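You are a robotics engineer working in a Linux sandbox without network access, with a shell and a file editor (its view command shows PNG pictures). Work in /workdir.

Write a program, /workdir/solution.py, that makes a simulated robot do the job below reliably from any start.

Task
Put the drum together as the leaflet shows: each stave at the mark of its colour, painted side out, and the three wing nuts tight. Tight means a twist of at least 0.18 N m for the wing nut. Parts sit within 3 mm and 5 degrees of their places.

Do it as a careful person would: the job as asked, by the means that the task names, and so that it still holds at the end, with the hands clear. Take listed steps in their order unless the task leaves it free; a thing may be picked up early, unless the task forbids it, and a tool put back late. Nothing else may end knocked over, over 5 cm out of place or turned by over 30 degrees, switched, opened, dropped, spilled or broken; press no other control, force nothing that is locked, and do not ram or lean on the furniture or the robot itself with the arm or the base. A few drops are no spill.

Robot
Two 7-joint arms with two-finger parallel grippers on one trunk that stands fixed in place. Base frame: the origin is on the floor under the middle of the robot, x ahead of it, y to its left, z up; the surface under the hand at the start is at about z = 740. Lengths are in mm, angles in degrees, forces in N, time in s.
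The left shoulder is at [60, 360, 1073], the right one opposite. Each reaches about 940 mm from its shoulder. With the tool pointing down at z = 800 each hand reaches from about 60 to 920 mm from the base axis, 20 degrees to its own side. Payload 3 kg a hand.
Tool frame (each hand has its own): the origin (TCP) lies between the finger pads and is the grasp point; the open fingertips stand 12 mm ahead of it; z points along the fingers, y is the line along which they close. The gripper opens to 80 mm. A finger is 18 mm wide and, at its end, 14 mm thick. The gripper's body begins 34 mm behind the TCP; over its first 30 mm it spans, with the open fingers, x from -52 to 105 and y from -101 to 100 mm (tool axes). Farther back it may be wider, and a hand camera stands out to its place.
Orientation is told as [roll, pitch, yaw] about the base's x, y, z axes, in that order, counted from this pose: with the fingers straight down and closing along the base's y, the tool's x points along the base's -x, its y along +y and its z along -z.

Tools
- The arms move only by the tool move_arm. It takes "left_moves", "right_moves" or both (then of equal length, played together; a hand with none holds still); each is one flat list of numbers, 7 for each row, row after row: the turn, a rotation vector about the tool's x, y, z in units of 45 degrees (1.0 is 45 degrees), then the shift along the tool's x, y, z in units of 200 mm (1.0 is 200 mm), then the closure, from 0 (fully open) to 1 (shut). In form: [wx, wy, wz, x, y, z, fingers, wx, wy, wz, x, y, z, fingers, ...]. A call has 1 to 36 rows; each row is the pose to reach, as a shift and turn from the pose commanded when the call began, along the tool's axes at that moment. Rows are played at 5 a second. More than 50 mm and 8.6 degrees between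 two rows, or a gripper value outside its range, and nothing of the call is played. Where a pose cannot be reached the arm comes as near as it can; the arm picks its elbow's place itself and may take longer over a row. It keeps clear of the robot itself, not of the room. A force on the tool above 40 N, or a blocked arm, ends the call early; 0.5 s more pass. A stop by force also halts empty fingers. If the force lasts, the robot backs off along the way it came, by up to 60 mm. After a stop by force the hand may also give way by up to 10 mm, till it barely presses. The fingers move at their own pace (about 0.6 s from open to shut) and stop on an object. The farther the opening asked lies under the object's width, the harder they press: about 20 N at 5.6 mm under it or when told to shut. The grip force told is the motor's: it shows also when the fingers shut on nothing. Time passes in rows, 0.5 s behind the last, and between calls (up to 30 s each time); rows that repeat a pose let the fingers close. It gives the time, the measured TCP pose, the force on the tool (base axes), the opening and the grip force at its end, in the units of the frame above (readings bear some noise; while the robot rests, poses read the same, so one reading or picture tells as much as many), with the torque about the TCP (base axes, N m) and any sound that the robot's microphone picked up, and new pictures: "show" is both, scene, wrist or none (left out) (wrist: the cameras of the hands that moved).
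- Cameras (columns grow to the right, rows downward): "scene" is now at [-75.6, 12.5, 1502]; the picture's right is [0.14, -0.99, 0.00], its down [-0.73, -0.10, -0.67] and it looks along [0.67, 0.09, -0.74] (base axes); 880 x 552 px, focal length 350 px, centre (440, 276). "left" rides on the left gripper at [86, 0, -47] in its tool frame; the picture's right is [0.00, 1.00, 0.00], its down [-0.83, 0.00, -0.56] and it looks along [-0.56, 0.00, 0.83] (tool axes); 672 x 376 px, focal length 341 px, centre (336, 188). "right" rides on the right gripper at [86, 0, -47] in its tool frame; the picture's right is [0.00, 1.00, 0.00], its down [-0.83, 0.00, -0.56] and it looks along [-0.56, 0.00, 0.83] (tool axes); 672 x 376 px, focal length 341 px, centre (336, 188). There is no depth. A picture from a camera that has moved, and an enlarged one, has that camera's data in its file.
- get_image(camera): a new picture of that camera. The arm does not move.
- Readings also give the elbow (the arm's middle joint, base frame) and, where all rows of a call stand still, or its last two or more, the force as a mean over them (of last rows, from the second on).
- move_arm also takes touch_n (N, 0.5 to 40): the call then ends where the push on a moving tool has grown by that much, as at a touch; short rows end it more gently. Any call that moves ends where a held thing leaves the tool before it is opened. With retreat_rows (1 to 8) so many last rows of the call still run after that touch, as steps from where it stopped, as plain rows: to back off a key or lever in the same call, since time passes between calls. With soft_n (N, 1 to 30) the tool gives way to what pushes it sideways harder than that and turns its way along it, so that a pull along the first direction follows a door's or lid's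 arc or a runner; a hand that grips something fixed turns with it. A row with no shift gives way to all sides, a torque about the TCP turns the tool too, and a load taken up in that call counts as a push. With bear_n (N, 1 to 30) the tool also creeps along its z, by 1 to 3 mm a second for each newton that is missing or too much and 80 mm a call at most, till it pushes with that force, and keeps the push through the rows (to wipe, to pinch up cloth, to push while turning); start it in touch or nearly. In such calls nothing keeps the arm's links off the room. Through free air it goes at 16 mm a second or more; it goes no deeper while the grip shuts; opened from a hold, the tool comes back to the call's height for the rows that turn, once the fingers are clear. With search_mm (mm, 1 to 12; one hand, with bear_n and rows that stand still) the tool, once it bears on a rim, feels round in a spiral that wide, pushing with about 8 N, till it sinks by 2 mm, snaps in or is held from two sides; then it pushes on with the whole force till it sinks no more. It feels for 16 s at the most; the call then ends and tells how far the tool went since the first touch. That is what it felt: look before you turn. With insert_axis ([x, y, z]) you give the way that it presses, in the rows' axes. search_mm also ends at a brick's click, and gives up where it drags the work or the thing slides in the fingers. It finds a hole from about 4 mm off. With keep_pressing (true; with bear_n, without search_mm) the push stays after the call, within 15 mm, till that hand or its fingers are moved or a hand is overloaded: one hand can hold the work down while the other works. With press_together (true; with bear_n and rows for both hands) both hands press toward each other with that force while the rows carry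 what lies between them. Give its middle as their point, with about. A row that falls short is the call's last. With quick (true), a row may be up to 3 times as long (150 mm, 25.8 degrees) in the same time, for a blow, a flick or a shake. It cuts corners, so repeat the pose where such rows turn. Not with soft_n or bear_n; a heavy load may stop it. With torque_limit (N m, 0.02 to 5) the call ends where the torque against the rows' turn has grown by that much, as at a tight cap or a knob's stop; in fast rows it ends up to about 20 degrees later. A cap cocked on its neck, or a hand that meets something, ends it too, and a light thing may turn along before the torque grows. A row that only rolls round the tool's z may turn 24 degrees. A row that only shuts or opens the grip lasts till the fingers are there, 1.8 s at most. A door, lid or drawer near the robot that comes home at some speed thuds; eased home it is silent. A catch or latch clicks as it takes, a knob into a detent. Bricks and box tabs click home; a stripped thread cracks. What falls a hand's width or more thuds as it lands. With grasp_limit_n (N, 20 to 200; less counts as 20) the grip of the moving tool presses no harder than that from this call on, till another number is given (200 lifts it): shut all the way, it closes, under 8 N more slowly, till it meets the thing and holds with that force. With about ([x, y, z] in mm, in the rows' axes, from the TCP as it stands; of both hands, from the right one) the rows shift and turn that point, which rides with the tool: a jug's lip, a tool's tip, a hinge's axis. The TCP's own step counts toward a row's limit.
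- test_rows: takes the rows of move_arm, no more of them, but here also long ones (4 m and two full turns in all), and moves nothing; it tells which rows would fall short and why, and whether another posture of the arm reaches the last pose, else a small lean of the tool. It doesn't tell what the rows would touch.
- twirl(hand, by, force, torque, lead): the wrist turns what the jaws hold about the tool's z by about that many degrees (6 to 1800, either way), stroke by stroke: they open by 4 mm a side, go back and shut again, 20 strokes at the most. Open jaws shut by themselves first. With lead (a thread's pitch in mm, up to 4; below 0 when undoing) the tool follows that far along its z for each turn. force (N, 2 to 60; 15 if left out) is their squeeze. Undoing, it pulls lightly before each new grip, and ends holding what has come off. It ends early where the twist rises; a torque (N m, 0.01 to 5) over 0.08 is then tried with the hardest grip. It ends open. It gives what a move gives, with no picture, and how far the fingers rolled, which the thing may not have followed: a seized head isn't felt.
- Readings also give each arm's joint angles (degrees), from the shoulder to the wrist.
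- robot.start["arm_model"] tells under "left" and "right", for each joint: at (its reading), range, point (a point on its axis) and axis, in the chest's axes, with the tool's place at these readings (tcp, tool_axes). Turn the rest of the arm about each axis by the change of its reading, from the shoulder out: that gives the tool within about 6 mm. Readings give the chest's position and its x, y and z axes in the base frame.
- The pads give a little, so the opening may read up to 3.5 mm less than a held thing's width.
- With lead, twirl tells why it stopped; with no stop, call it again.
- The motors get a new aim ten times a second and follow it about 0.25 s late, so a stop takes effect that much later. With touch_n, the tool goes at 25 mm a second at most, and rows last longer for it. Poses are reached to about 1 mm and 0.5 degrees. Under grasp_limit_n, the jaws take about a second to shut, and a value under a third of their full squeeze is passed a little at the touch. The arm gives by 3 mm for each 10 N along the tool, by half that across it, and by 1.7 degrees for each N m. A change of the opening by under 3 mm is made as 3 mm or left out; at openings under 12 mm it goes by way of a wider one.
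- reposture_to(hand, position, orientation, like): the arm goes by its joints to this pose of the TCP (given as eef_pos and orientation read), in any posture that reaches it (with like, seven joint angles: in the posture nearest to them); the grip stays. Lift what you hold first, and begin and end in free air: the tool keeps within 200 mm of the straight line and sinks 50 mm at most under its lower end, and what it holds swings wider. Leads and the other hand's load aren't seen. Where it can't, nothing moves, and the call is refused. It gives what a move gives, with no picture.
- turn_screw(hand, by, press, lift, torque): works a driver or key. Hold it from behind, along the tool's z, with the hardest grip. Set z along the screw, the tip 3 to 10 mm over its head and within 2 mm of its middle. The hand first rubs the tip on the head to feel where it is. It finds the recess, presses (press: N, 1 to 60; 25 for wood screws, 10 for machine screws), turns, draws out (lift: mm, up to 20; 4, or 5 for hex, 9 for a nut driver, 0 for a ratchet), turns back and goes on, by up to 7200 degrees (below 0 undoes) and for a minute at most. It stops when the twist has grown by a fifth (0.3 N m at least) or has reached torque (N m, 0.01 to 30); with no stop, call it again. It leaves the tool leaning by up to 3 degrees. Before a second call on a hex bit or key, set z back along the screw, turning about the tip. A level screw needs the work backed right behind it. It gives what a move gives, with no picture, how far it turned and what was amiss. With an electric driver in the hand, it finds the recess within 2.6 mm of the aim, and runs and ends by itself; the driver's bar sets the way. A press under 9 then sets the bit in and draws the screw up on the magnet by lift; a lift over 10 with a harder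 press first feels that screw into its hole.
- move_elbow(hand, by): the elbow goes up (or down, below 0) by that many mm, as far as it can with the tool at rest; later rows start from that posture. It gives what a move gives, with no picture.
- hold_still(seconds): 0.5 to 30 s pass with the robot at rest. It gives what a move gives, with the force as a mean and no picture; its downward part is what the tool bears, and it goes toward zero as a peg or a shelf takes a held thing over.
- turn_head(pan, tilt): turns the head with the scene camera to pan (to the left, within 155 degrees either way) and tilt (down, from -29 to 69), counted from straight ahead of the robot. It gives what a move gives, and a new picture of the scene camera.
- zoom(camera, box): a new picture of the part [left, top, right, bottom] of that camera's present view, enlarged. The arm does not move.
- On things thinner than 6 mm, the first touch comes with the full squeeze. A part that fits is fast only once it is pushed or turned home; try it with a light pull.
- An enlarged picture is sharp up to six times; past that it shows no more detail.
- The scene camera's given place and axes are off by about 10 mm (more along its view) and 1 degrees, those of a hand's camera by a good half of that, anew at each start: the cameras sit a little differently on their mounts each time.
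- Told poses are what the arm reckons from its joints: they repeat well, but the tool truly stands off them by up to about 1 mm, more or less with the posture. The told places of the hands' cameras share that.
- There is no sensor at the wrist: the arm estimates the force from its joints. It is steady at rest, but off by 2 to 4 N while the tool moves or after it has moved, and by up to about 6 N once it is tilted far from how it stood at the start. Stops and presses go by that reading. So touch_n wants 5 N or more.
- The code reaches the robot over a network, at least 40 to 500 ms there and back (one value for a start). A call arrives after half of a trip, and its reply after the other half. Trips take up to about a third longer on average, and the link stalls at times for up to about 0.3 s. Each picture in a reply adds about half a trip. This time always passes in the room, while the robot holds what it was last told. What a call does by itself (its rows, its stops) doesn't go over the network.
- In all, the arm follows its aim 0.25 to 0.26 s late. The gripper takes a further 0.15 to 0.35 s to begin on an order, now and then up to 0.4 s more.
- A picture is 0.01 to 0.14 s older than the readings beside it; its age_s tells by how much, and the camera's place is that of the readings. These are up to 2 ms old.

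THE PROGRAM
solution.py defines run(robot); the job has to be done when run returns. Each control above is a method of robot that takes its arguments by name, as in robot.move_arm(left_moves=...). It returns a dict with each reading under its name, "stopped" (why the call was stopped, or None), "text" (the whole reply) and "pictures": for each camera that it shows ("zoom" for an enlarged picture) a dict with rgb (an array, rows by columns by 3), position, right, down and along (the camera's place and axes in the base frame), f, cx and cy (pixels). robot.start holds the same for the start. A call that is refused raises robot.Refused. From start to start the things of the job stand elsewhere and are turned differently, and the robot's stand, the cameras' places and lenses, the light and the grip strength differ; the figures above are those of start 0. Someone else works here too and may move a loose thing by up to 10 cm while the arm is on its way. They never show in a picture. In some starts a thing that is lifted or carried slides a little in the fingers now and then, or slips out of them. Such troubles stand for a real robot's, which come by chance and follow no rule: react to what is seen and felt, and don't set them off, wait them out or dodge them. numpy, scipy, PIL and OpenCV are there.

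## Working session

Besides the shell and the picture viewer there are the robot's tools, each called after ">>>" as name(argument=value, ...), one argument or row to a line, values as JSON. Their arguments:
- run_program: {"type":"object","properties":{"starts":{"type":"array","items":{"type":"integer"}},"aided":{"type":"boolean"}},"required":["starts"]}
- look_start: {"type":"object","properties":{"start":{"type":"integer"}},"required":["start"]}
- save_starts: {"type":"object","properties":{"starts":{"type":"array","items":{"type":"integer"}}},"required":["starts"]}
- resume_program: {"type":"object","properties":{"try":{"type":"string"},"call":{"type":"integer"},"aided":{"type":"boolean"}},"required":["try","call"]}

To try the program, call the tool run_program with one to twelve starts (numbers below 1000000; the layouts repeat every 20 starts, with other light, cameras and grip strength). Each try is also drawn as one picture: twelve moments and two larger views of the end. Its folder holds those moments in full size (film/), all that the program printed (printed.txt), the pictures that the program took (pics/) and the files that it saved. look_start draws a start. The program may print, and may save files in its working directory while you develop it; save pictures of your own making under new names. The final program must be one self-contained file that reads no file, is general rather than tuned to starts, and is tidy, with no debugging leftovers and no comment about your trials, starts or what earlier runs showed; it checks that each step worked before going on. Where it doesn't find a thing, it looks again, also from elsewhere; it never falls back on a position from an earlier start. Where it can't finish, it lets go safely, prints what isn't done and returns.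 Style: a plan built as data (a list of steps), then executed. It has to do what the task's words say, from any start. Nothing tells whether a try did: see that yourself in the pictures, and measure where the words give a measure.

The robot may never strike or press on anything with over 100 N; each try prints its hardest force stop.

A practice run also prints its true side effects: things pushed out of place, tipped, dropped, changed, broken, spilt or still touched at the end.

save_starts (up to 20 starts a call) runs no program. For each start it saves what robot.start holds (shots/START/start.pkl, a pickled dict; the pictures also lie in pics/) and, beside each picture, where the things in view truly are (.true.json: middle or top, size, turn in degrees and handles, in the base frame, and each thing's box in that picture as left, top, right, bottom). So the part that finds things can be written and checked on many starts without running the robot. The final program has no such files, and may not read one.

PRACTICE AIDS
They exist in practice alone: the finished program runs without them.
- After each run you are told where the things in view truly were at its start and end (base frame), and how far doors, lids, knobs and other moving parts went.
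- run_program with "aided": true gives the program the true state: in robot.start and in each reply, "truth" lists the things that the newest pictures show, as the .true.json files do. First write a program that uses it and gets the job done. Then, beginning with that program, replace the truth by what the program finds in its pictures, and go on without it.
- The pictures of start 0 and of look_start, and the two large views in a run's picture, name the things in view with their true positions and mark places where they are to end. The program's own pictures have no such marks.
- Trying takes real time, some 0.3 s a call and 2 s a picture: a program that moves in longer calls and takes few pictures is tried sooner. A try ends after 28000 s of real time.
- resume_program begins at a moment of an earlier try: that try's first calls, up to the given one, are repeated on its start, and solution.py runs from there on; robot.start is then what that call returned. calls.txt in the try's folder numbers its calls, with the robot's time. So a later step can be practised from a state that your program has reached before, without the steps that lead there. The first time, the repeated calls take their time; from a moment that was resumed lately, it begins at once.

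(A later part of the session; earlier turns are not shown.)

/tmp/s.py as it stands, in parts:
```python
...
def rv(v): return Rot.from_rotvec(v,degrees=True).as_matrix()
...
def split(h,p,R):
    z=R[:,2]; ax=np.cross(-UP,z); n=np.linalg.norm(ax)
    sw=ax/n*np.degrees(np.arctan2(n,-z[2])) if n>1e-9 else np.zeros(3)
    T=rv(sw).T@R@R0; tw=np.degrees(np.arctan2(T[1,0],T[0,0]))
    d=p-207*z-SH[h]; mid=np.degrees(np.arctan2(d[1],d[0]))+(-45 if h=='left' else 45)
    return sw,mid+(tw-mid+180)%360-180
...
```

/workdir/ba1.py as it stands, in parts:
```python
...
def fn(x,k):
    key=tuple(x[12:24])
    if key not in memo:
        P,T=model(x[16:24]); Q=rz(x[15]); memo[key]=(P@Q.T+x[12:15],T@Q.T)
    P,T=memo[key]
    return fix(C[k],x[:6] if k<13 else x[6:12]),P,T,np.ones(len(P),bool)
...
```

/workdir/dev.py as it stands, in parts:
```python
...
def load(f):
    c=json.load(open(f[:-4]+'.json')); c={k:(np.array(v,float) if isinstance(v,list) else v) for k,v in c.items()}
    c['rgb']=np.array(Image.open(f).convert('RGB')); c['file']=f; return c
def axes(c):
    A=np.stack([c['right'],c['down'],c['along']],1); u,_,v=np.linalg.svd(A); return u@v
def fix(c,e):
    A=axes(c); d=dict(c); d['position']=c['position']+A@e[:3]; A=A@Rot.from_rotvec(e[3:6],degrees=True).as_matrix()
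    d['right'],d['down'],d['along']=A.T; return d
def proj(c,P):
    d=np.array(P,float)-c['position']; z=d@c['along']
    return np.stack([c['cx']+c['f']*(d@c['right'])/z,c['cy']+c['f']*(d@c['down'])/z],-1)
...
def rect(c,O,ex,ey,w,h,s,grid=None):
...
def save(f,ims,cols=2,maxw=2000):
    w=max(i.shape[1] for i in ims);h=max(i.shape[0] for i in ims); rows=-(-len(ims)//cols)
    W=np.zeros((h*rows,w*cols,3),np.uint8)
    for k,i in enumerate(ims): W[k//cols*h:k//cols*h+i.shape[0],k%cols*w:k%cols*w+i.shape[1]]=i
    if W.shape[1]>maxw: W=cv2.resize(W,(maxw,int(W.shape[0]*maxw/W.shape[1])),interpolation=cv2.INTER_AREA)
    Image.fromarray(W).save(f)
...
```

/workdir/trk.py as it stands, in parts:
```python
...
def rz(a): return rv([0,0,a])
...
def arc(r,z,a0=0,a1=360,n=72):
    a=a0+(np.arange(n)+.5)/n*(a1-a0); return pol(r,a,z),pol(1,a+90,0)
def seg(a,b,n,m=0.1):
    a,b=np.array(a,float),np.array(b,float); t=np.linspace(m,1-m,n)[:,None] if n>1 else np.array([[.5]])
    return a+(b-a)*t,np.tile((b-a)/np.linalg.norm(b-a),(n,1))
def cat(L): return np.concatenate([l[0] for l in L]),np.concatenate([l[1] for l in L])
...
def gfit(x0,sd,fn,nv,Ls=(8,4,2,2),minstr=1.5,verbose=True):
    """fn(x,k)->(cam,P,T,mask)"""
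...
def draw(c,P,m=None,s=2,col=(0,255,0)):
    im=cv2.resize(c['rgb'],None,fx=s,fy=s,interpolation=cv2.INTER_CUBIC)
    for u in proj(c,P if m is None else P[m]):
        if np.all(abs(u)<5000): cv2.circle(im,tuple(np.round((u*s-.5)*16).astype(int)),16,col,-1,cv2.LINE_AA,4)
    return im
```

```bash
cd /workdir; cat > ba2.py <<'E'
exec(open('ba1.py').read().split('# coarse')[0])
x=np.load('he0.npy')
# per-view PnP with fixed geometry, f free
for k in range(26):
    def f1(y,_):
        c,P,T,m=fn(x,k); c=fix(c,y[:6]); return c,P,T,m
    y,e=gfit(np.zeros(6),[3,3,3,1,1,1],f1,1,(3,2),verbose=False)
    c=fn(x,k)[0]; d=fix(c,y); B=x[12:15]
    dB=(axes(c)@axes(d).T@(B-d['position'])+c['position'])-B
    def f2(y,_):
        c,P,T,m=fn(x,k); c=fix(c,y[:6]); c['f']=c['f']*(1+y[6]/100); return c,P,T,m
    y2,e2=gfit(np.r_[y,0],[30,30,30,5,5,5,10],f2,1,(2,),verbose=False)
    print(k,c['position'].round(),'base seen off',dB.round(2),'rot',(axes(c)@y[3:]).round(2),e[3:].round(2),'f%',y2[6].round(2),e2[6].round(2))
E
python3 ba2.py
```

```text
0 [ 477.    7. 1016.] base seen off [ 0.19 -0.54 -0.19] rot [-0.15 -0.04 -0.04] [0.08 0.08 0.04] f% 0.07 0.7
1 [ 437.  -58. 1191.] base seen off [ 0.14 -0.01 -0.26] rot [-0.06  0.   -0.04] [0.1  0.1  0.05] f% -0.07 0.89
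2 [ 547. -170. 1016.] base seen off [-0.14 -0.16  0.62] rot [-0.19 -0.14 -0.09] [0.07 0.07 0.04] f% 0.63 0.94
3 [ 637. -163. 1016.] base seen off [-0.18 -0.41  0.25] rot [-0.09 -0.21 -0.06] [0.08 0.08 0.04] f% 0.05 0.74
4 [ 760. -104. 1141.] base seen off [-0.54 -1.22 -0.03] rot [ 0.   -0.07 -0.03] [0.11 0.1  0.05] f% -0.16 0.7
5 [ 774.   -3. 1030.] base seen off [-0.   -0.9   0.05] rot [ 0.05 -0.04 -0.01] [0.09 0.09 0.03] f% 0.09 1.19
6 [ 574.   98. 1055.] base seen off [ 0.3  -0.89 -0.36] rot [-0.16  0.09 -0.02] [0.13 0.11 0.04] f% 0.6 1.0
7 [ 397.  -98. 1015.] base seen off [ 0.03 -0.72 -0.12] rot [-0.11 -0.03 -0.06] [0.05 0.06 0.03] f% 0.05 1.12
8 [ 479.    7. 1013.] base seen off [ 0.11 -0.41 -0.14] rot [-0.17 -0.02 -0.04] [0.08 0.08 0.04] f% -0.04 0.69
9 [ 593.  -79. 1047.] base seen off [-0.03 -0.25  0.09] rot [-0.13 -0.21  0.  ] [0.13 0.12 0.04] f% 0.03 1.26
10 [ 702. -100. 1037.] base seen off [-0.35 -0.48  0.19] rot [-0.06 -0.15 -0.02] [0.1  0.11 0.04] f% -0.13 1.09
11 [ 740.    2. 1047.] base seen off [-0.04 -0.94  0.38] rot [ 0.08 -0.01 -0.  ] [0.11 0.11 0.03] f% 0.06 1.5
12 [ 597.   89. 1047.] base seen off [ 0.31 -0.84 -0.21] rot [-0.17  0.07 -0.04] [0.13 0.12 0.04] f% 0.6 1.3
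13 [ 472.    7. 1031.] base seen off [0.14 0.08 0.02] rot [ 0.08 -0.03  0.05] [0.09 0.08 0.04] f% -0.08 0.7
14 [ 432.   63. 1206.] base seen off [ 0.19  0.02 -0.3 ] rot [ 0.06 -0.04  0.04] [0.1  0.1  0.05] f% 0.36 0.87
15 [ 544.  175. 1031.] base seen off [-0.1   0.04  0.05] rot [ 0.01 -0.12  0.04] [0.07 0.07 0.04] f% 0.77 0.9
16 [ 642.  168. 1031.] base seen off [-0.1   0.21 -0.27] rot [-0.1  -0.15  0.04] [0.09 0.08 0.04] f% -0.2 0.71
17 [ 767.  103. 1156.] base seen off [ 0.01  0.08 -0.1 ] rot [-0.1  -0.02  0.03] [0.11 0.1  0.05] f% 0.05 0.72
18 [ 777.   -1. 1045.] base seen off [-0.01  0.15  0.1 ] rot [-0.14  0.01  0.01] [0.1  0.1  0.04] f% 0.11 1.3
19 [ 569.  -99. 1070.] base seen off [-0.16  0.15  0.06] rot [0.09 0.03 0.04] [0.11 0.11 0.04] f% 0.13 0.98
20 [ 393.  101. 1031.] base seen off [ 0.21  0.06 -0.02] rot [ 0.05 -0.07  0.03] [0.06 0.06 0.03] f% -0.75 1.17
21 [ 473.    8. 1026.] base seen off [0.01 0.06 0.05] rot [ 0.07 -0.06  0.05] [0.09 0.09 0.04] f% -0.12 0.76
22 [ 594.  -79. 1061.] base seen off [0.03 0.15 0.08] rot [0.11 0.03 0.02] [0.14 0.14 0.04] f% 0.05 1.3
23 [ 596.   91. 1061.] base seen off [ 0.12  0.14 -0.04] rot [-0.08 -0.14  0.02] [0.14 0.13 0.04] f% 0.41 1.39
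24 [ 707.  112. 1052.] base seen off [-0.11  0.21 -0.11] rot [-0.12 -0.12  0.02] [0.11 0.12 0.04] f% -0.06 1.25
25 [ 742.    4. 1061.] base seen off [ 0.1   0.23 -0.12] rot [-0.14  0.03 -0.01] [0.13 0.12 0.04] f% 0.27 1.65
```

```bash
cd /workdir; cat > g1.py <<'E'
from trk import *
np.set_printoptions(suppress=True,linewidth=160)
x=np.load('he0.npy'); HR,HL=x[:6],x[6:12]
Z8=sorted(glob.glob('runs/008_start0/pics/*zoom.png')); Z7=sorted(glob.glob('runs/007_start0/pics/*zoom.png')); Z9=sorted(glob.glob('runs/009_start0/pics/*zoom.png'))
S=[fix(load(f),HL) for f in Z8[12:15]+sorted(glob.glob('runs/004_start0/pics/*zoom.png'))[-3:]]
def top(g):
    R,r,a=g; y=R*np.sin(np.radians(a)); xo=R*np.cos(np.radians(a)); yi=r*np.tan(np.radians(a))
    return cat([arc(R,0,-a*.9,a*.9,8),seg([r,-yi,0],[r,yi,0],8),seg([r,yi,0],[xo,y,0],2,.3),seg([r,-yi,0],[xo,-y,0],2,.3)])
def fn(y,k):
    P,T=top(y[6:9]); P=P-[y[6]-5.5,0,0]; Q=rz(180)
    P,T=cat([(P@Q.T+[i*y[4],j*y[5],0],T@Q.T) for i in(-1,0,1) for j in(-1,0,1)]); Q=rz(y[3])
    return S[k],P@Q.T+y[:3],T@Q.T,np.ones(len(P),bool)
if __name__=='__main__':
    y,e=gfit([757,255,880,1.3,46,78,69,58,20],[5,5,5,2,3,3,.1,1,1],fn,6,(10,6,3,2)); print(y.round(2),e.round(2))
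    save('v/a.png',[draw(*fn(y,k)[:2]) for k in (0,1,2,3)])
E
python3 g1.py
```

```text
10 1046 0.423 [0.43, 0.4, 0.32, 0.64, 0.44, 0.42]
6 1043 0.416 [0.42, 0.42, 0.31, 0.65, 0.41, 0.47]
3 1043 0.395 [0.4, 0.38, 0.3, 0.67, 0.39, 0.49]
2 1041 0.393 [0.4, 0.39, 0.32, 0.65, 0.37, 0.49]
[756.62 256.2  879.9    1.45  46.19  78.48  69.02  57.58  20.05] [0.04 0.05 0.07 0.02 0.03 0.07 0.17 0.18 0.07]
```

View /workdir/v/a.png

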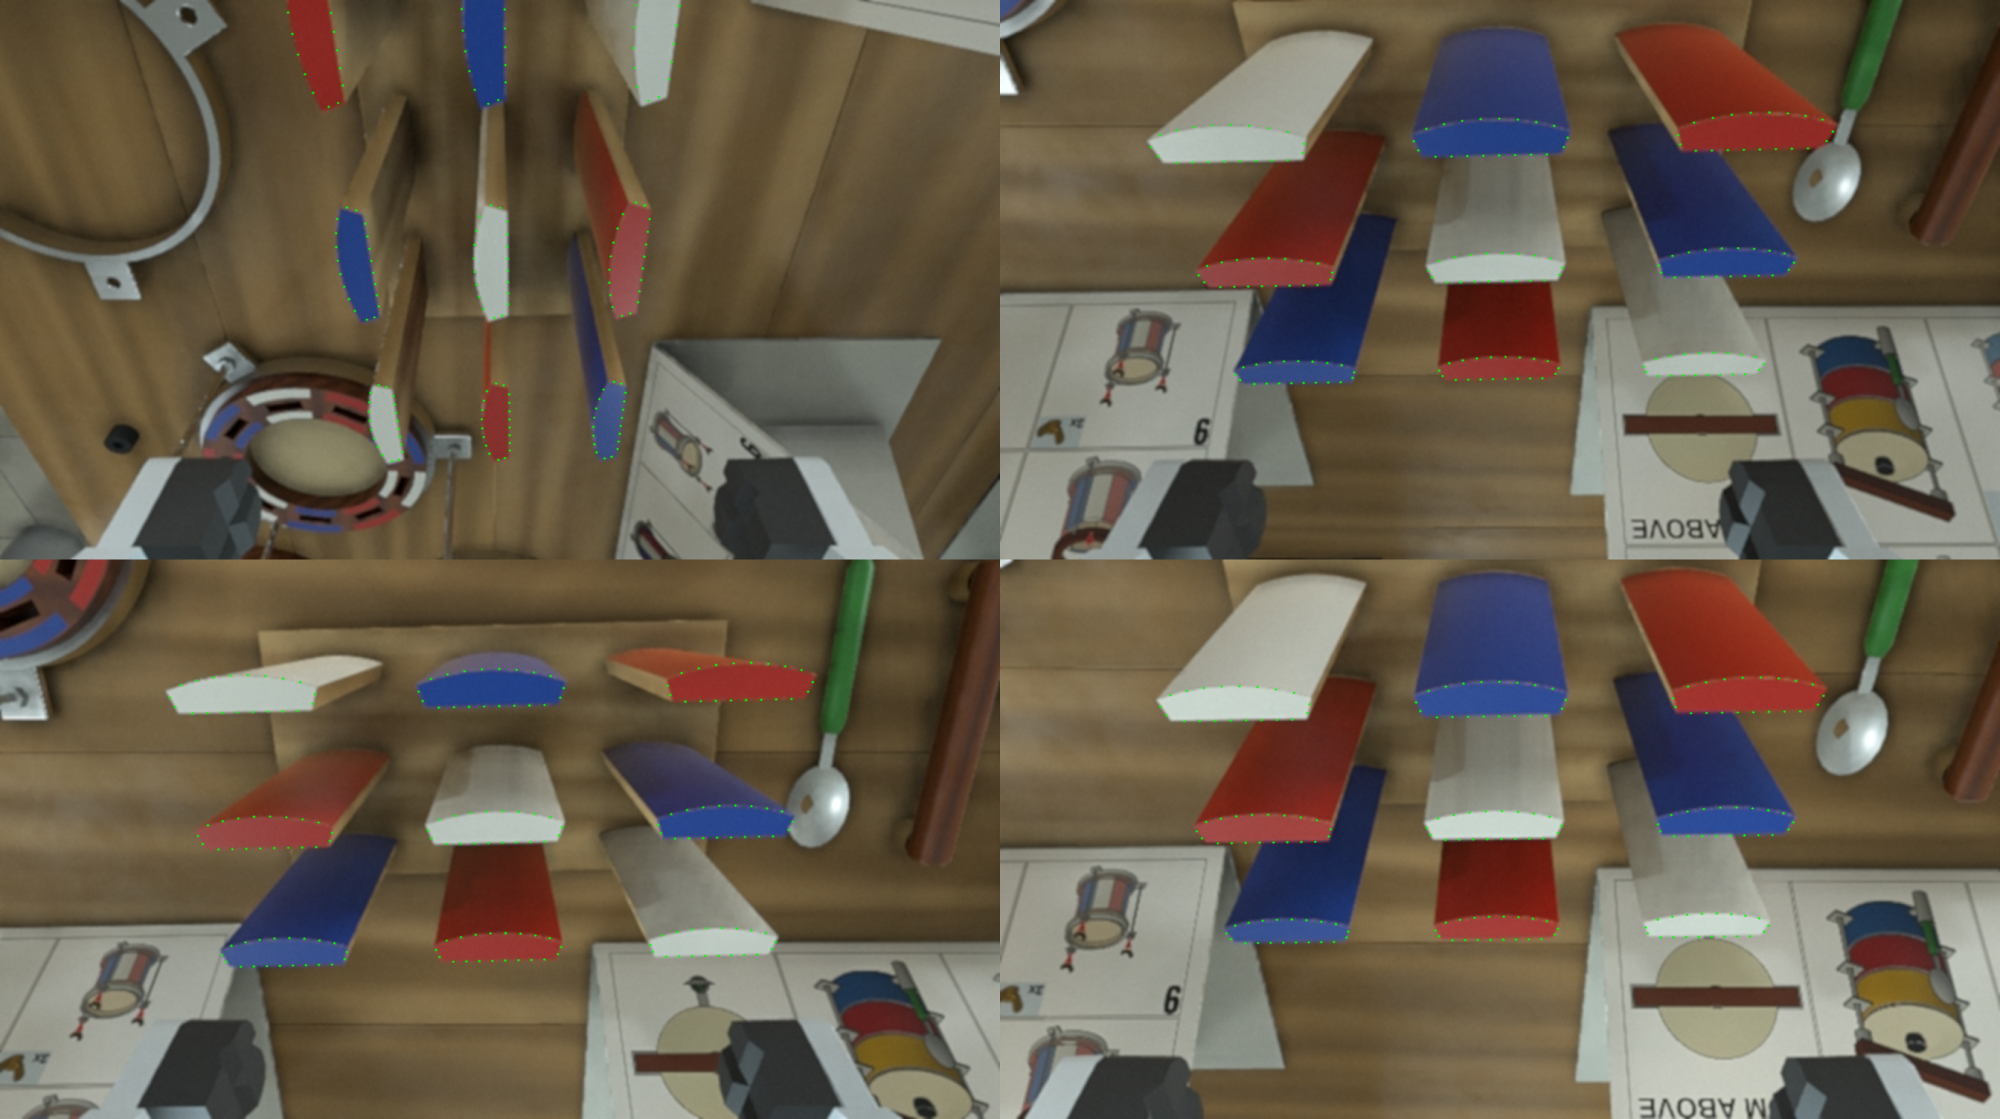

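```bash
cd /workdir; cat > g2.py <<'E'
exec(open('ba1.py').read().split('# coarse')[0])
x=np.load('he0.npy'); g=x[16:24].copy(); g[[0,1,2,3,5,6,7]]*=79/79.32; print(g.round(2))
y,e=gfit(x[:16],np.ones(16)*5,lambda y,k:fn(np.r_[y,g],k),26,(3,2)); print(y.round(2)); np.save('he1.npy',np.r_[y,g])
E
python3 g2.py; cat > g3.py <<'E'
from trk import *
np.set_printoptions(suppress=True,linewidth=160)
x=np.load('he1.npy'); HR,HL=x[:6],x[6:12]
Z8=sorted(glob.glob('runs/008_start0/pics/*zoom.png')); Z7=sorted(glob.glob('runs/007_start0/pics/*zoom.png')); Z9=sorted(glob.glob('runs/009_start0/pics/*zoom.png'))
if __name__=='__main__':
    RG=[fix(load(f),HR) for f in Z7[5:8]]; HD=[fix(load(f),HR) for f in Z7[8:11]]
    HP=[fix(load(f),HL) for f in sorted(glob.glob('runs/008_start0/pics/*left.png'))[-3:]]
    X,Y=[1,0,0],[0,1,0]
    save('v/a.png',[rect(c,[538,-213,761],X,Y,90,90,3.7,10) for c in RG]+[rect(c,[754,-229,762],X,Y,90,90,3.7,10) for c in HD]+[rect(c,[544,267,756],X,Y,125,125,2.66,10) for c in HP],3)
E
python3 g3.py
```

```text
[51.53 58.06 71.1  79.   16.17 59.73 66.84 12.01]
3 9238 0.389 [0.53, 0.2, 0.48, 0.51, 1.78, 1.18, 0.81, 1.32, 0.36, 0.32, 0.72, 1.16, 0.78, 0.29, 0.18, 0.29, 0.4, 0.26, 0.26, 0.19, 0.38, 0.18, 0.22, 0.23, 0.35, 0.39]
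2 8922 0.346 [0.51, 0.17, 0.43, 0.59, 1.33, 1.24, 0.88, 1.2, 0.33, 0.31, 0.8, 1.26, 0.89, 0.23, 0.16, 0.26, 0.36, 0.22, 0.19, 0.16, 0.35, 0.17, 0.18, 0.18, 0.26, 0.3]
[  2.38  -0.6    8.06  -0.49   0.95   0.17   1.5    2.91  -6.97  -0.33   0.4   -0.11 629.4    6.04 766.45   0.04]
```

View /workdir/v/a.png

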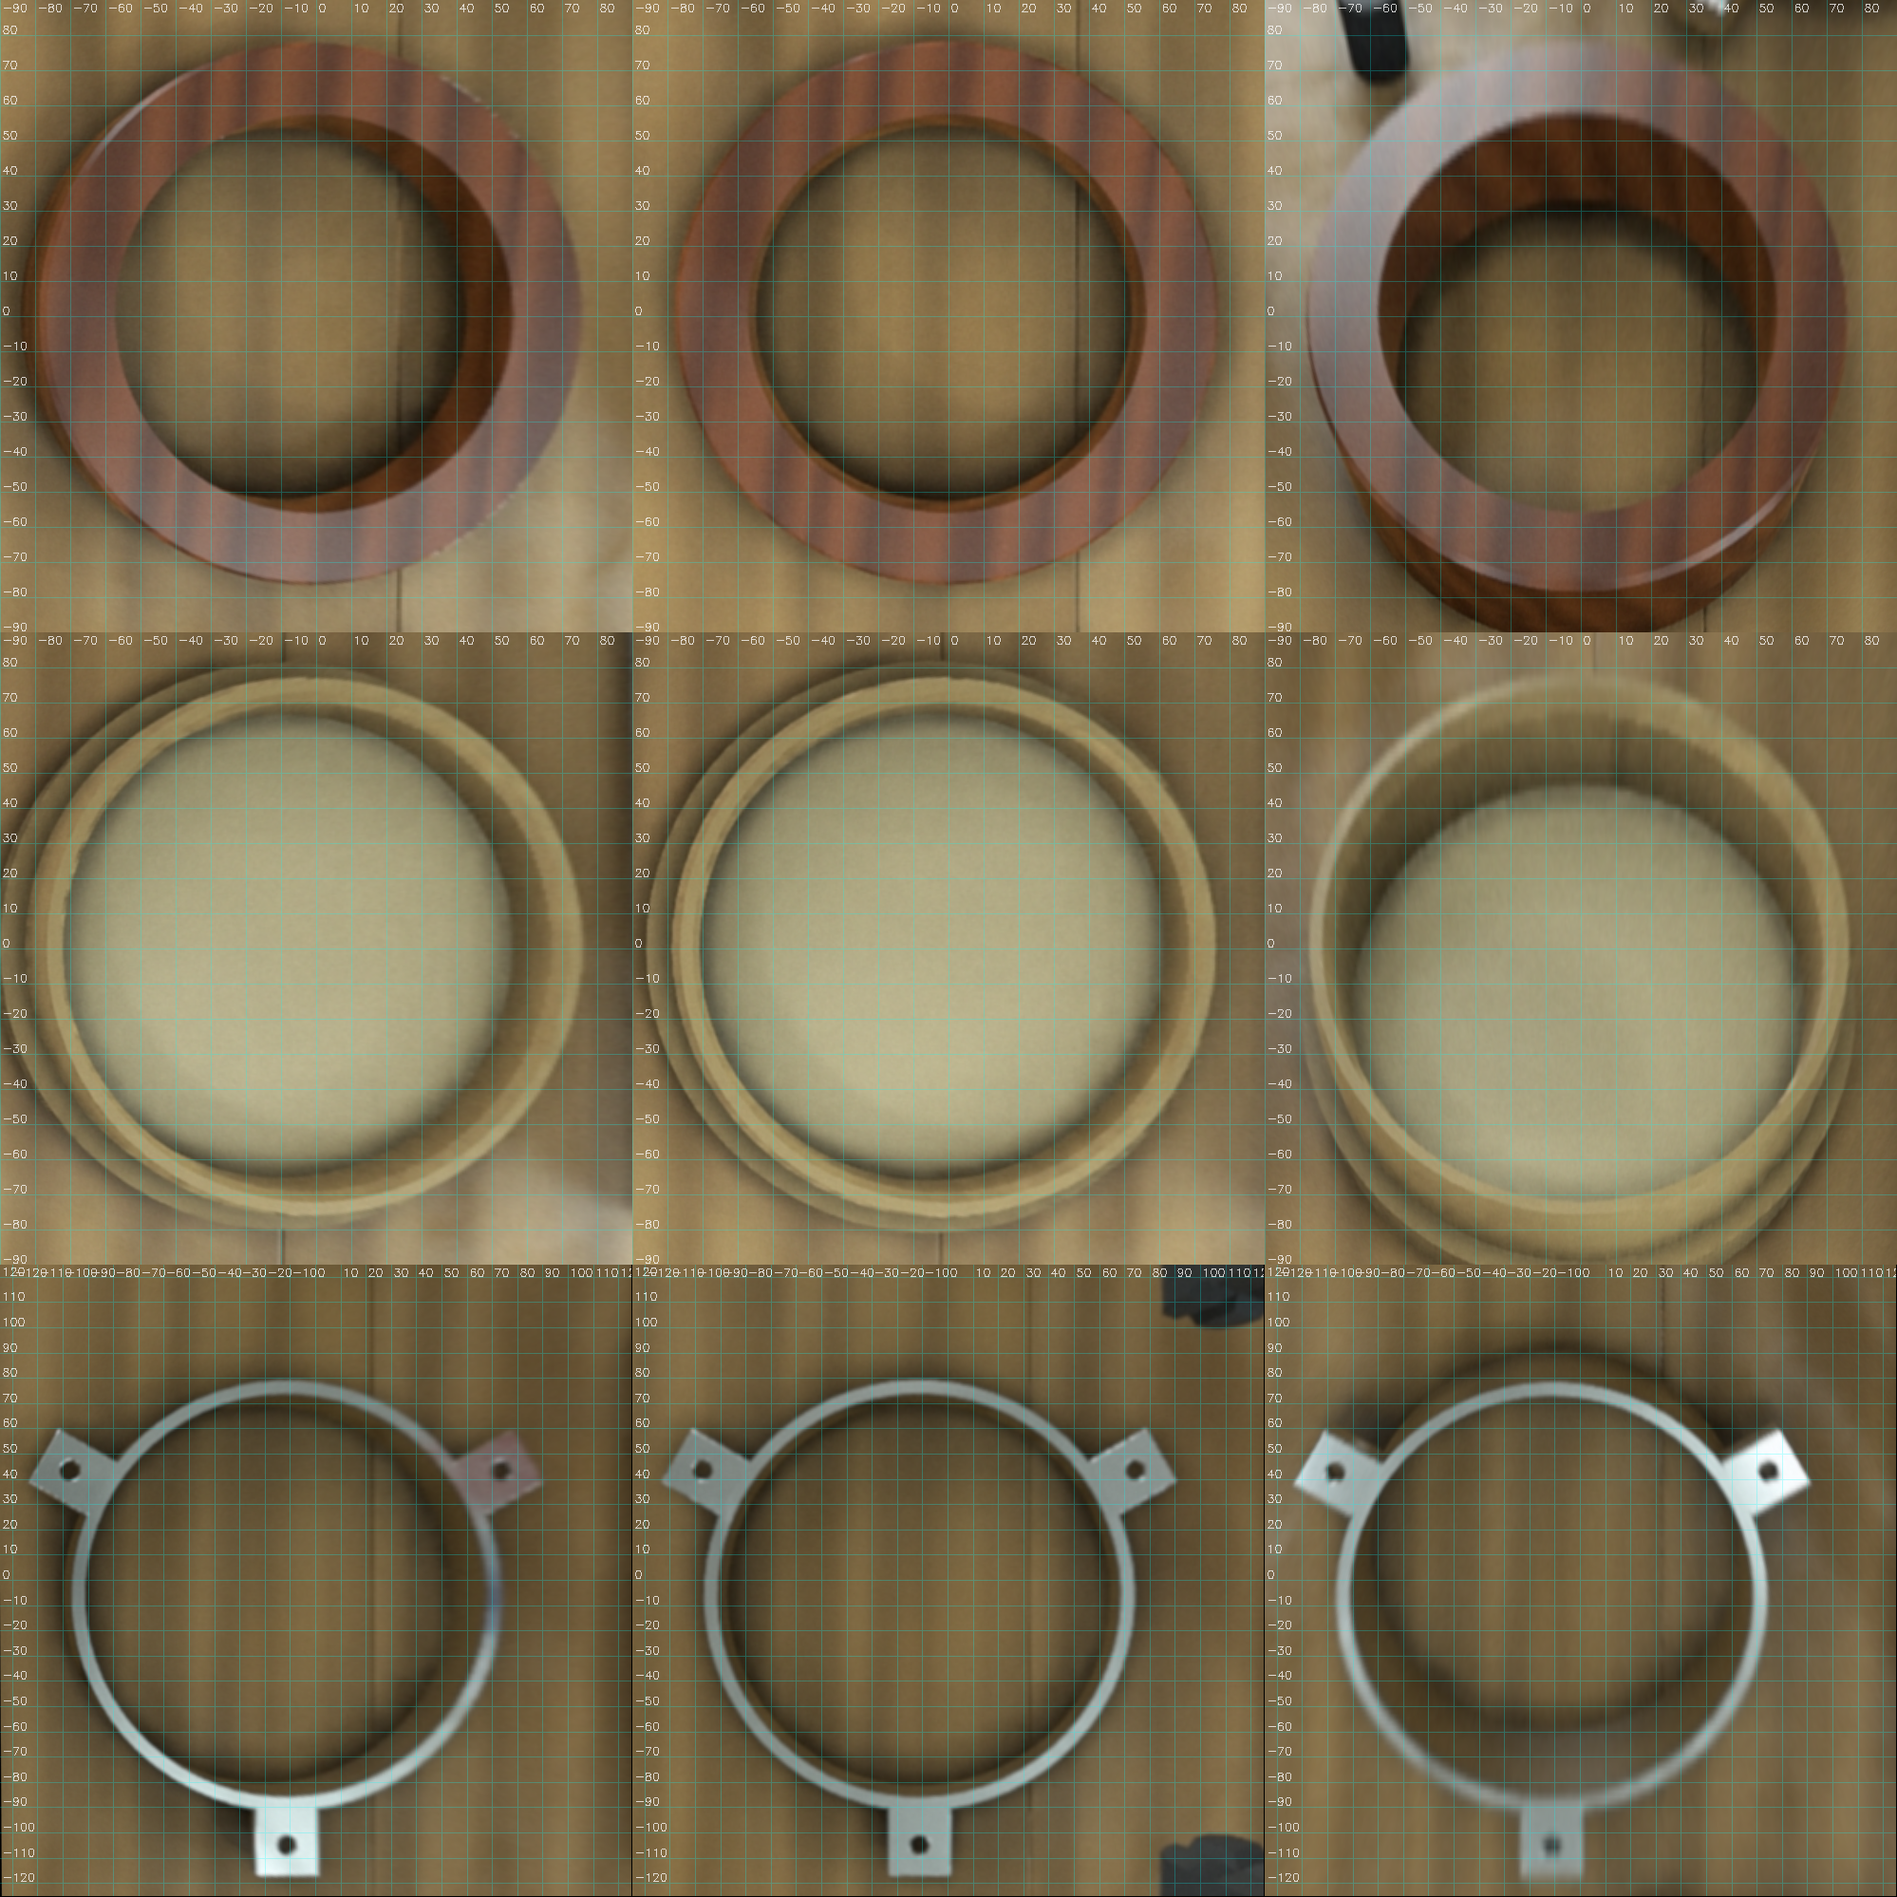

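```bash
cd /workdir; cat > g4.py <<'E'
exec(open('g3.py').read().split('if __name__')[0])
RG=[fix(load(f),HR) for f in Z7[5:8]]; HD=[fix(load(f),HR) for f in Z7[8:11]]
HP=[fix(load(f),HL) for f in sorted(glob.glob('runs/008_start0/pics/*left.png'))[-3:]]
def circles(V,c0,cs,Ls=(4,2,2)):
    n=len(cs)
    def fn(y,k):
        E=[];M=[]
        for i,(r,z,mode) in enumerate(cs):
            P,T=arc(y[2+2*i],y[3+2*i],n=120); u=P[:,:2]/y[2+2*i]; P=P+[y[0],y[1],740]; E.append((P,T))
            e=V[k]['position']-P; s=(e[:,:2]*u).sum(1)/e[:,2]
            M.append({0:s>-99,1:s>.15,-1:s<-.15}[mode])
        P,T=cat(E); return V[k],P,T,np.concatenate(M)
    y,e=gfit(np.r_[c0,np.array(cs)[:,:2].ravel()],np.ones(2+2*n)*3,fn,len(V),Ls); print(y.round(2)); print(e.round(2)); return [draw(fn(y,k)[0],fn(y,k)[1],fn(y,k)[3]) for k in range(len(V))]
a=circles(RG,[536.7,-212],[(56.5,21,0),(78,19,0),(78,0,1),(56.5,0,-1)])
b=circles(HD,[752.5,-228.3],[(70,22,0),(77,22,0),(86.5,10,1),(70,9,-1),(77,10,1)])
h=circles(HP,[532.5,261.5],[(79.5,16,0),(85,16,0)])
def fn(y,k):
    E=[]
    for j in range(3):
        P,T=arc(y[5],0,n=10); P,T=cat([(P+[y[4],0,0],T),seg([y[6],-y[7],0],[y[6],y[7],0],5),seg([86,y[7],0],[y[6],y[7],0],5),seg([86,-y[7],0],[y[6],-y[7],0],5)]); Q=rz(y[3]+120*j); E.append((P@Q.T+y[:3],T@Q.T))
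    P,T=cat(E); return HP[k],P,T,np.ones(len(P),bool)
print(gfit([532.5,261.5,756,30,99,4,111,12.5],np.ones(8)*2,fn,3,(4,2,2))[0].round(2))
N=[fix(load(f),HR) for f in Z8[:5]]
save('v/a.png',a[::2]+b[::2],2)
save('v/b.png',[cv2.resize(c['rgb'][60:340,170:450],None,fx=2.4,fy=2.4,interpolation=cv2.INTER_CUBIC) for c in N],3,3000)
E
python3 g4.py
```

```text
4 1044 0.324 [0.22, 0.56, 0.3]
2 997 0.3 [0.2, 0.41, 0.3]
2 1010 0.307 [0.2, 0.45, 0.34]
[ 537.37 -212.34   56.65   21.16   77.81   19.68   77.96    0.67   58.18   -0.86]
[0.03 0.03 0.03 0.05 0.03 0.06 0.12 0.21 0.1  0.17]
4 1062 0.457 [0.49, 0.46, 0.44]
2 1013 0.338 [0.39, 0.26, 0.36]
2 1024 0.341 [0.4, 0.25, 0.37]
[ 753.5  -228.66   70.37   19.66   76.31   22.43   86.26    9.17   70.52    8.74   79.35   13.56]
[0.04 0.03 0.04 0.07 0.03 0.07 0.1  0.2  0.1  0.13 0.14 0.27]
4 716 0.195 [0.22, 0.14, 0.23]
2 713 0.156 [0.18, 0.1, 0.21]
2 714 0.157 [0.18, 0.1, 0.21]
[532.53 261.    79.72  16.03  85.12  16.43]
[0.03 0.03 0.04 0.08 0.04 0.09]
4 233 0.198 [0.27, 0.17, 0.21]
2 233 0.189 [0.3, 0.17, 0.18]
2 233 0.187 [0.3, 0.17, 0.19]
[532.6  261.08 756.2   30.06  98.78   3.42 111.01  12.46]
```

View /workdir/v/b.png

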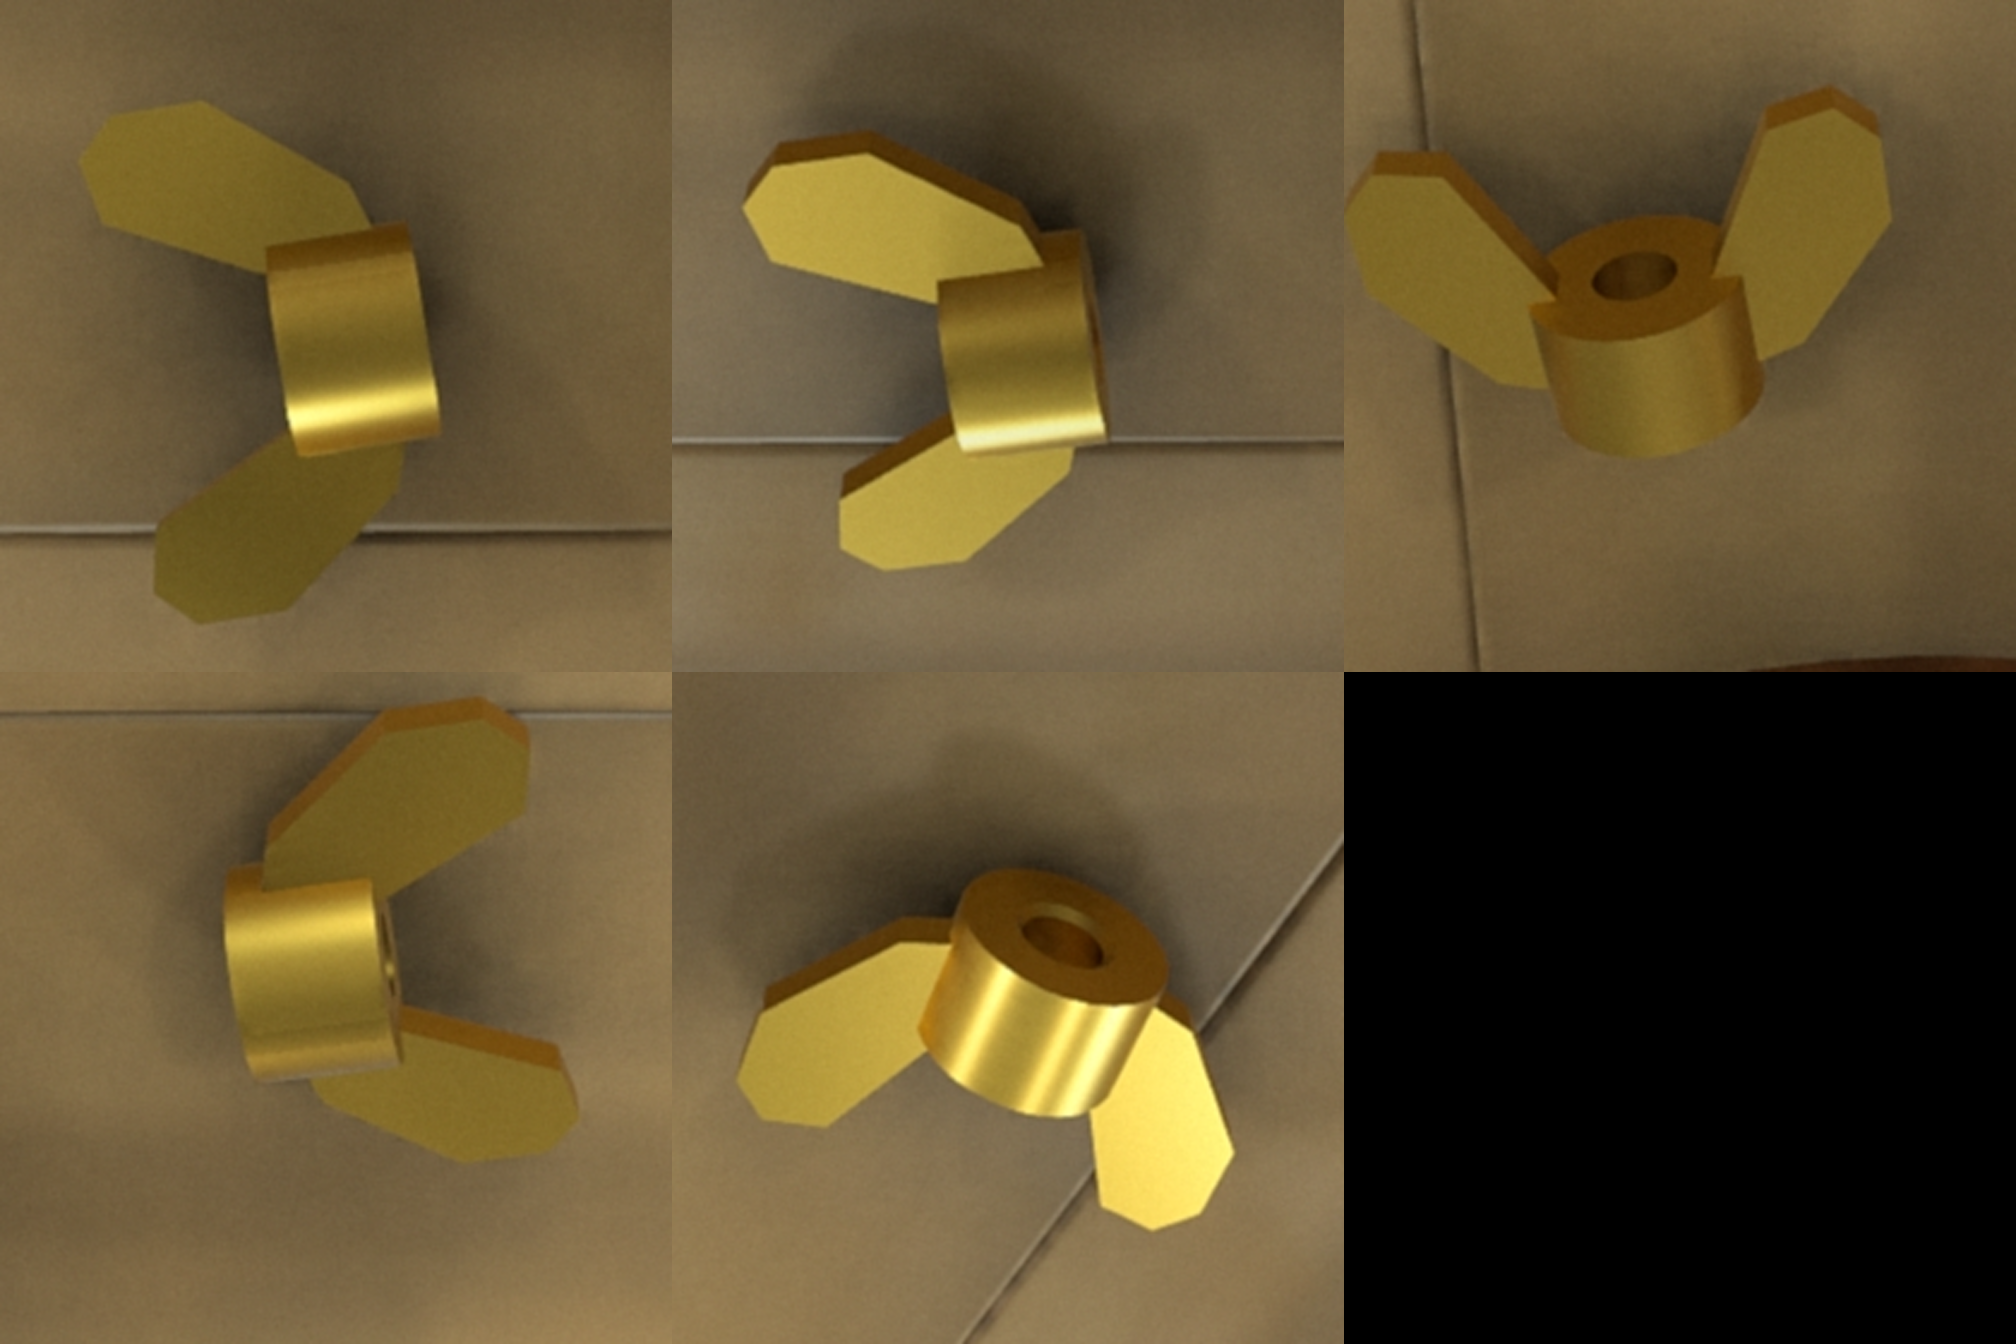

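```bash
cd /workdir; cat > g5.py <<'E'
exec(open('g3.py').read().split('if __name__')[0])
N=[fix(load(f),HR) for f in Z8[:5]]
def px(p,k): return (np.array(p)-[672*(k%3),672*(k//3)]+.5)/2.4+[170,60]
A0=[(350,183),(203,100),(112,116),(79,160),(103,224),(399,487),(289,608),(199,624),(153,591),(155,527)]
A1=[(1021,226),(866,153),(773,166),(743,208),(771,260),(1069,471),(967,560),(884,570),(840,547),(840,499)]
V=np.array([tri(N[:2],[px(a,0),px(b,1)]) for a,b in zip(A0,A1)]); print(V.round(1))
w=(V[5:]-V[:5]).mean(0); w/=np.linalg.norm(w); m=(V[5:]+V[:5])/2; a=m[3]-m[0]; a-=w*(a@w); a/=np.linalg.norm(a); n=np.cross(a,w)
print(w,a,n,(V[5:]-V[:5])@w/2,(m-m[0])@a)
Q0=np.stack([w,n,a],1); O=m[0]-4*a-1.5*n*np.sign(n[2]); sg=np.sign(n[2])
g0=np.r_[np.stack([(V[5:]-V[:5])@w/2,(m-m[0])@a+4],1).ravel(),8,11,1.5,3.2]
def fn(y,k):
    g=y[6:]; W=g[:10].reshape(5,2); rb,hb,t,rh=g[10:14]; Q=Q0@rv(y[3:6]); o=O+y[:3]; e=Q.T@(N[k]['position']-o); E=[];M=[]
    for s in(-1,1):
        pts=[(rb,g[14])]+list(W)+[(g[15],hb+1)]
        for p,q in zip(pts,pts[1:]):
            for f in(sg,-sg):
                P,T=seg([s*p[0],f*t,p[1]],[s*q[0],f*t,q[1]],5,.2); E.append((P,T)); nn=np.array([s*(q[1]-p[1]),0,-(q[0]-p[0])]); nn/=np.linalg.norm(nn)
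                M.append(np.full(5,f==sg)|((e-P)@nn>30))
    for z,s in((0,-1),(hb,1)):
        P,T=arc(rb,z,n=40); E.append((P,T)); M.append((((e-P)*P*[1,1,0]).sum(1)>0)|(s*(e[2]-z)>20))
        P,T=arc(rh,z,n=16); E.append((P,T)); M.append(np.full(16,s*(e[2]-z)>40))
    P,T=cat(E); M=np.concatenate(M)
    d=e-P; d/=np.linalg.norm(d,axis=1,keepdims=True); S=P[:,None]+d[:,None]*np.arange(1,25)[:,None]
    M&=~((np.hypot(S[...,0],S[...,1])<rb-.3)&(S[...,2]>.2)&(S[...,2]<hb-.2)).any(1)
    return N[k],P@Q.T+o,T@Q.T,M
y,e=gfit(np.r_[np.zeros(6),g0,3,7],np.ones(22)*2,fn,5,(8,5,3,2)); print(y.round(2)); print(O+y[:3],Q0@rv(y[3:6]))
save('v/a.png',[draw(fn(y,k)[0],fn(y,k)[1],fn(y,k)[3])[120:680,340:900] for k in range(5)],3)
# rods
bx=np.load('he1.npy')[12:16]
RV=[fix(load(f),HR) for f in Z9[:8]+Z7[:5]]+[fix(load(f),HL) for f in Z9[11:19]+Z8[7:12]]
ims=[]
for a in(0,120,240):
  tip=bx[:3]+pol(99,a+bx[3],0); tip[2]=925
  for c in RV:
    u=proj(c,tip+[0,0,15]); d=c['position']-tip
    if 20<u[0]<650 and 20<u[1]<356 and d@c['along']<0 and np.hypot(*d[:2])>.5*d[2]:
        ex=np.cross([0,0,1],d); ims.append(rect(c,tip,ex/np.linalg.norm(ex),[0,0,1],12,25,10,5))
save('v/b.png',ims[:8],8)
E
python3 g5.py
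```

```text
[[ 550.9 -333.6  749.8]
 [ 544.6 -344.9  749.7]
 [ 545.8 -351.8  749.6]
 [ 549.1 -354.3  750. ]
 [ 554.  -352.6  749.6]
 [ 574.4 -329.9  750. ]
 [ 583.9 -338.4  750.2]
 [ 585.1 -345.5  749.9]
 [ 582.5 -349.   750. ]
 [ 577.5 -348.8  749.7]]
[0.98728766 0.15879543 0.00686141] [ 0.15873977 -0.98728793  0.0080146 ] [-0.00804687  0.00682354  0.99994434] [11.91486819 19.91405379 19.93617203 16.89509051 11.90757598] [ 0.         10.01074522 17.09098343 20.11138755 19.16254972]
8 658 0.435 [0.77, 0.97, 0.21, 1.05, 0.25]
5 650 0.255 [1.05, 0.87, 0.13, 0.77, 0.16]
3 644 0.224 [0.84, 0.86, 0.1, 0.8, 0.13]
2 608 0.195 [0.44, 0.85, 0.09, 0.81, 0.13]
[-0.53 -0.27  0.66  0.48 -0.14 -0.36 12.01  3.95 19.95 13.93 19.93 21.   16.94 24.   11.89 22.98  8.39 11.06  1.74  3.28  2.72  6.42]
[ 561.52106612 -328.09407124  748.98379788] [[ 0.98770464 -0.0006037   0.15633038]
 [ 0.1563301  -0.00048975 -0.98770474]
 [ 0.00067284  0.9999997  -0.00038935]]
```

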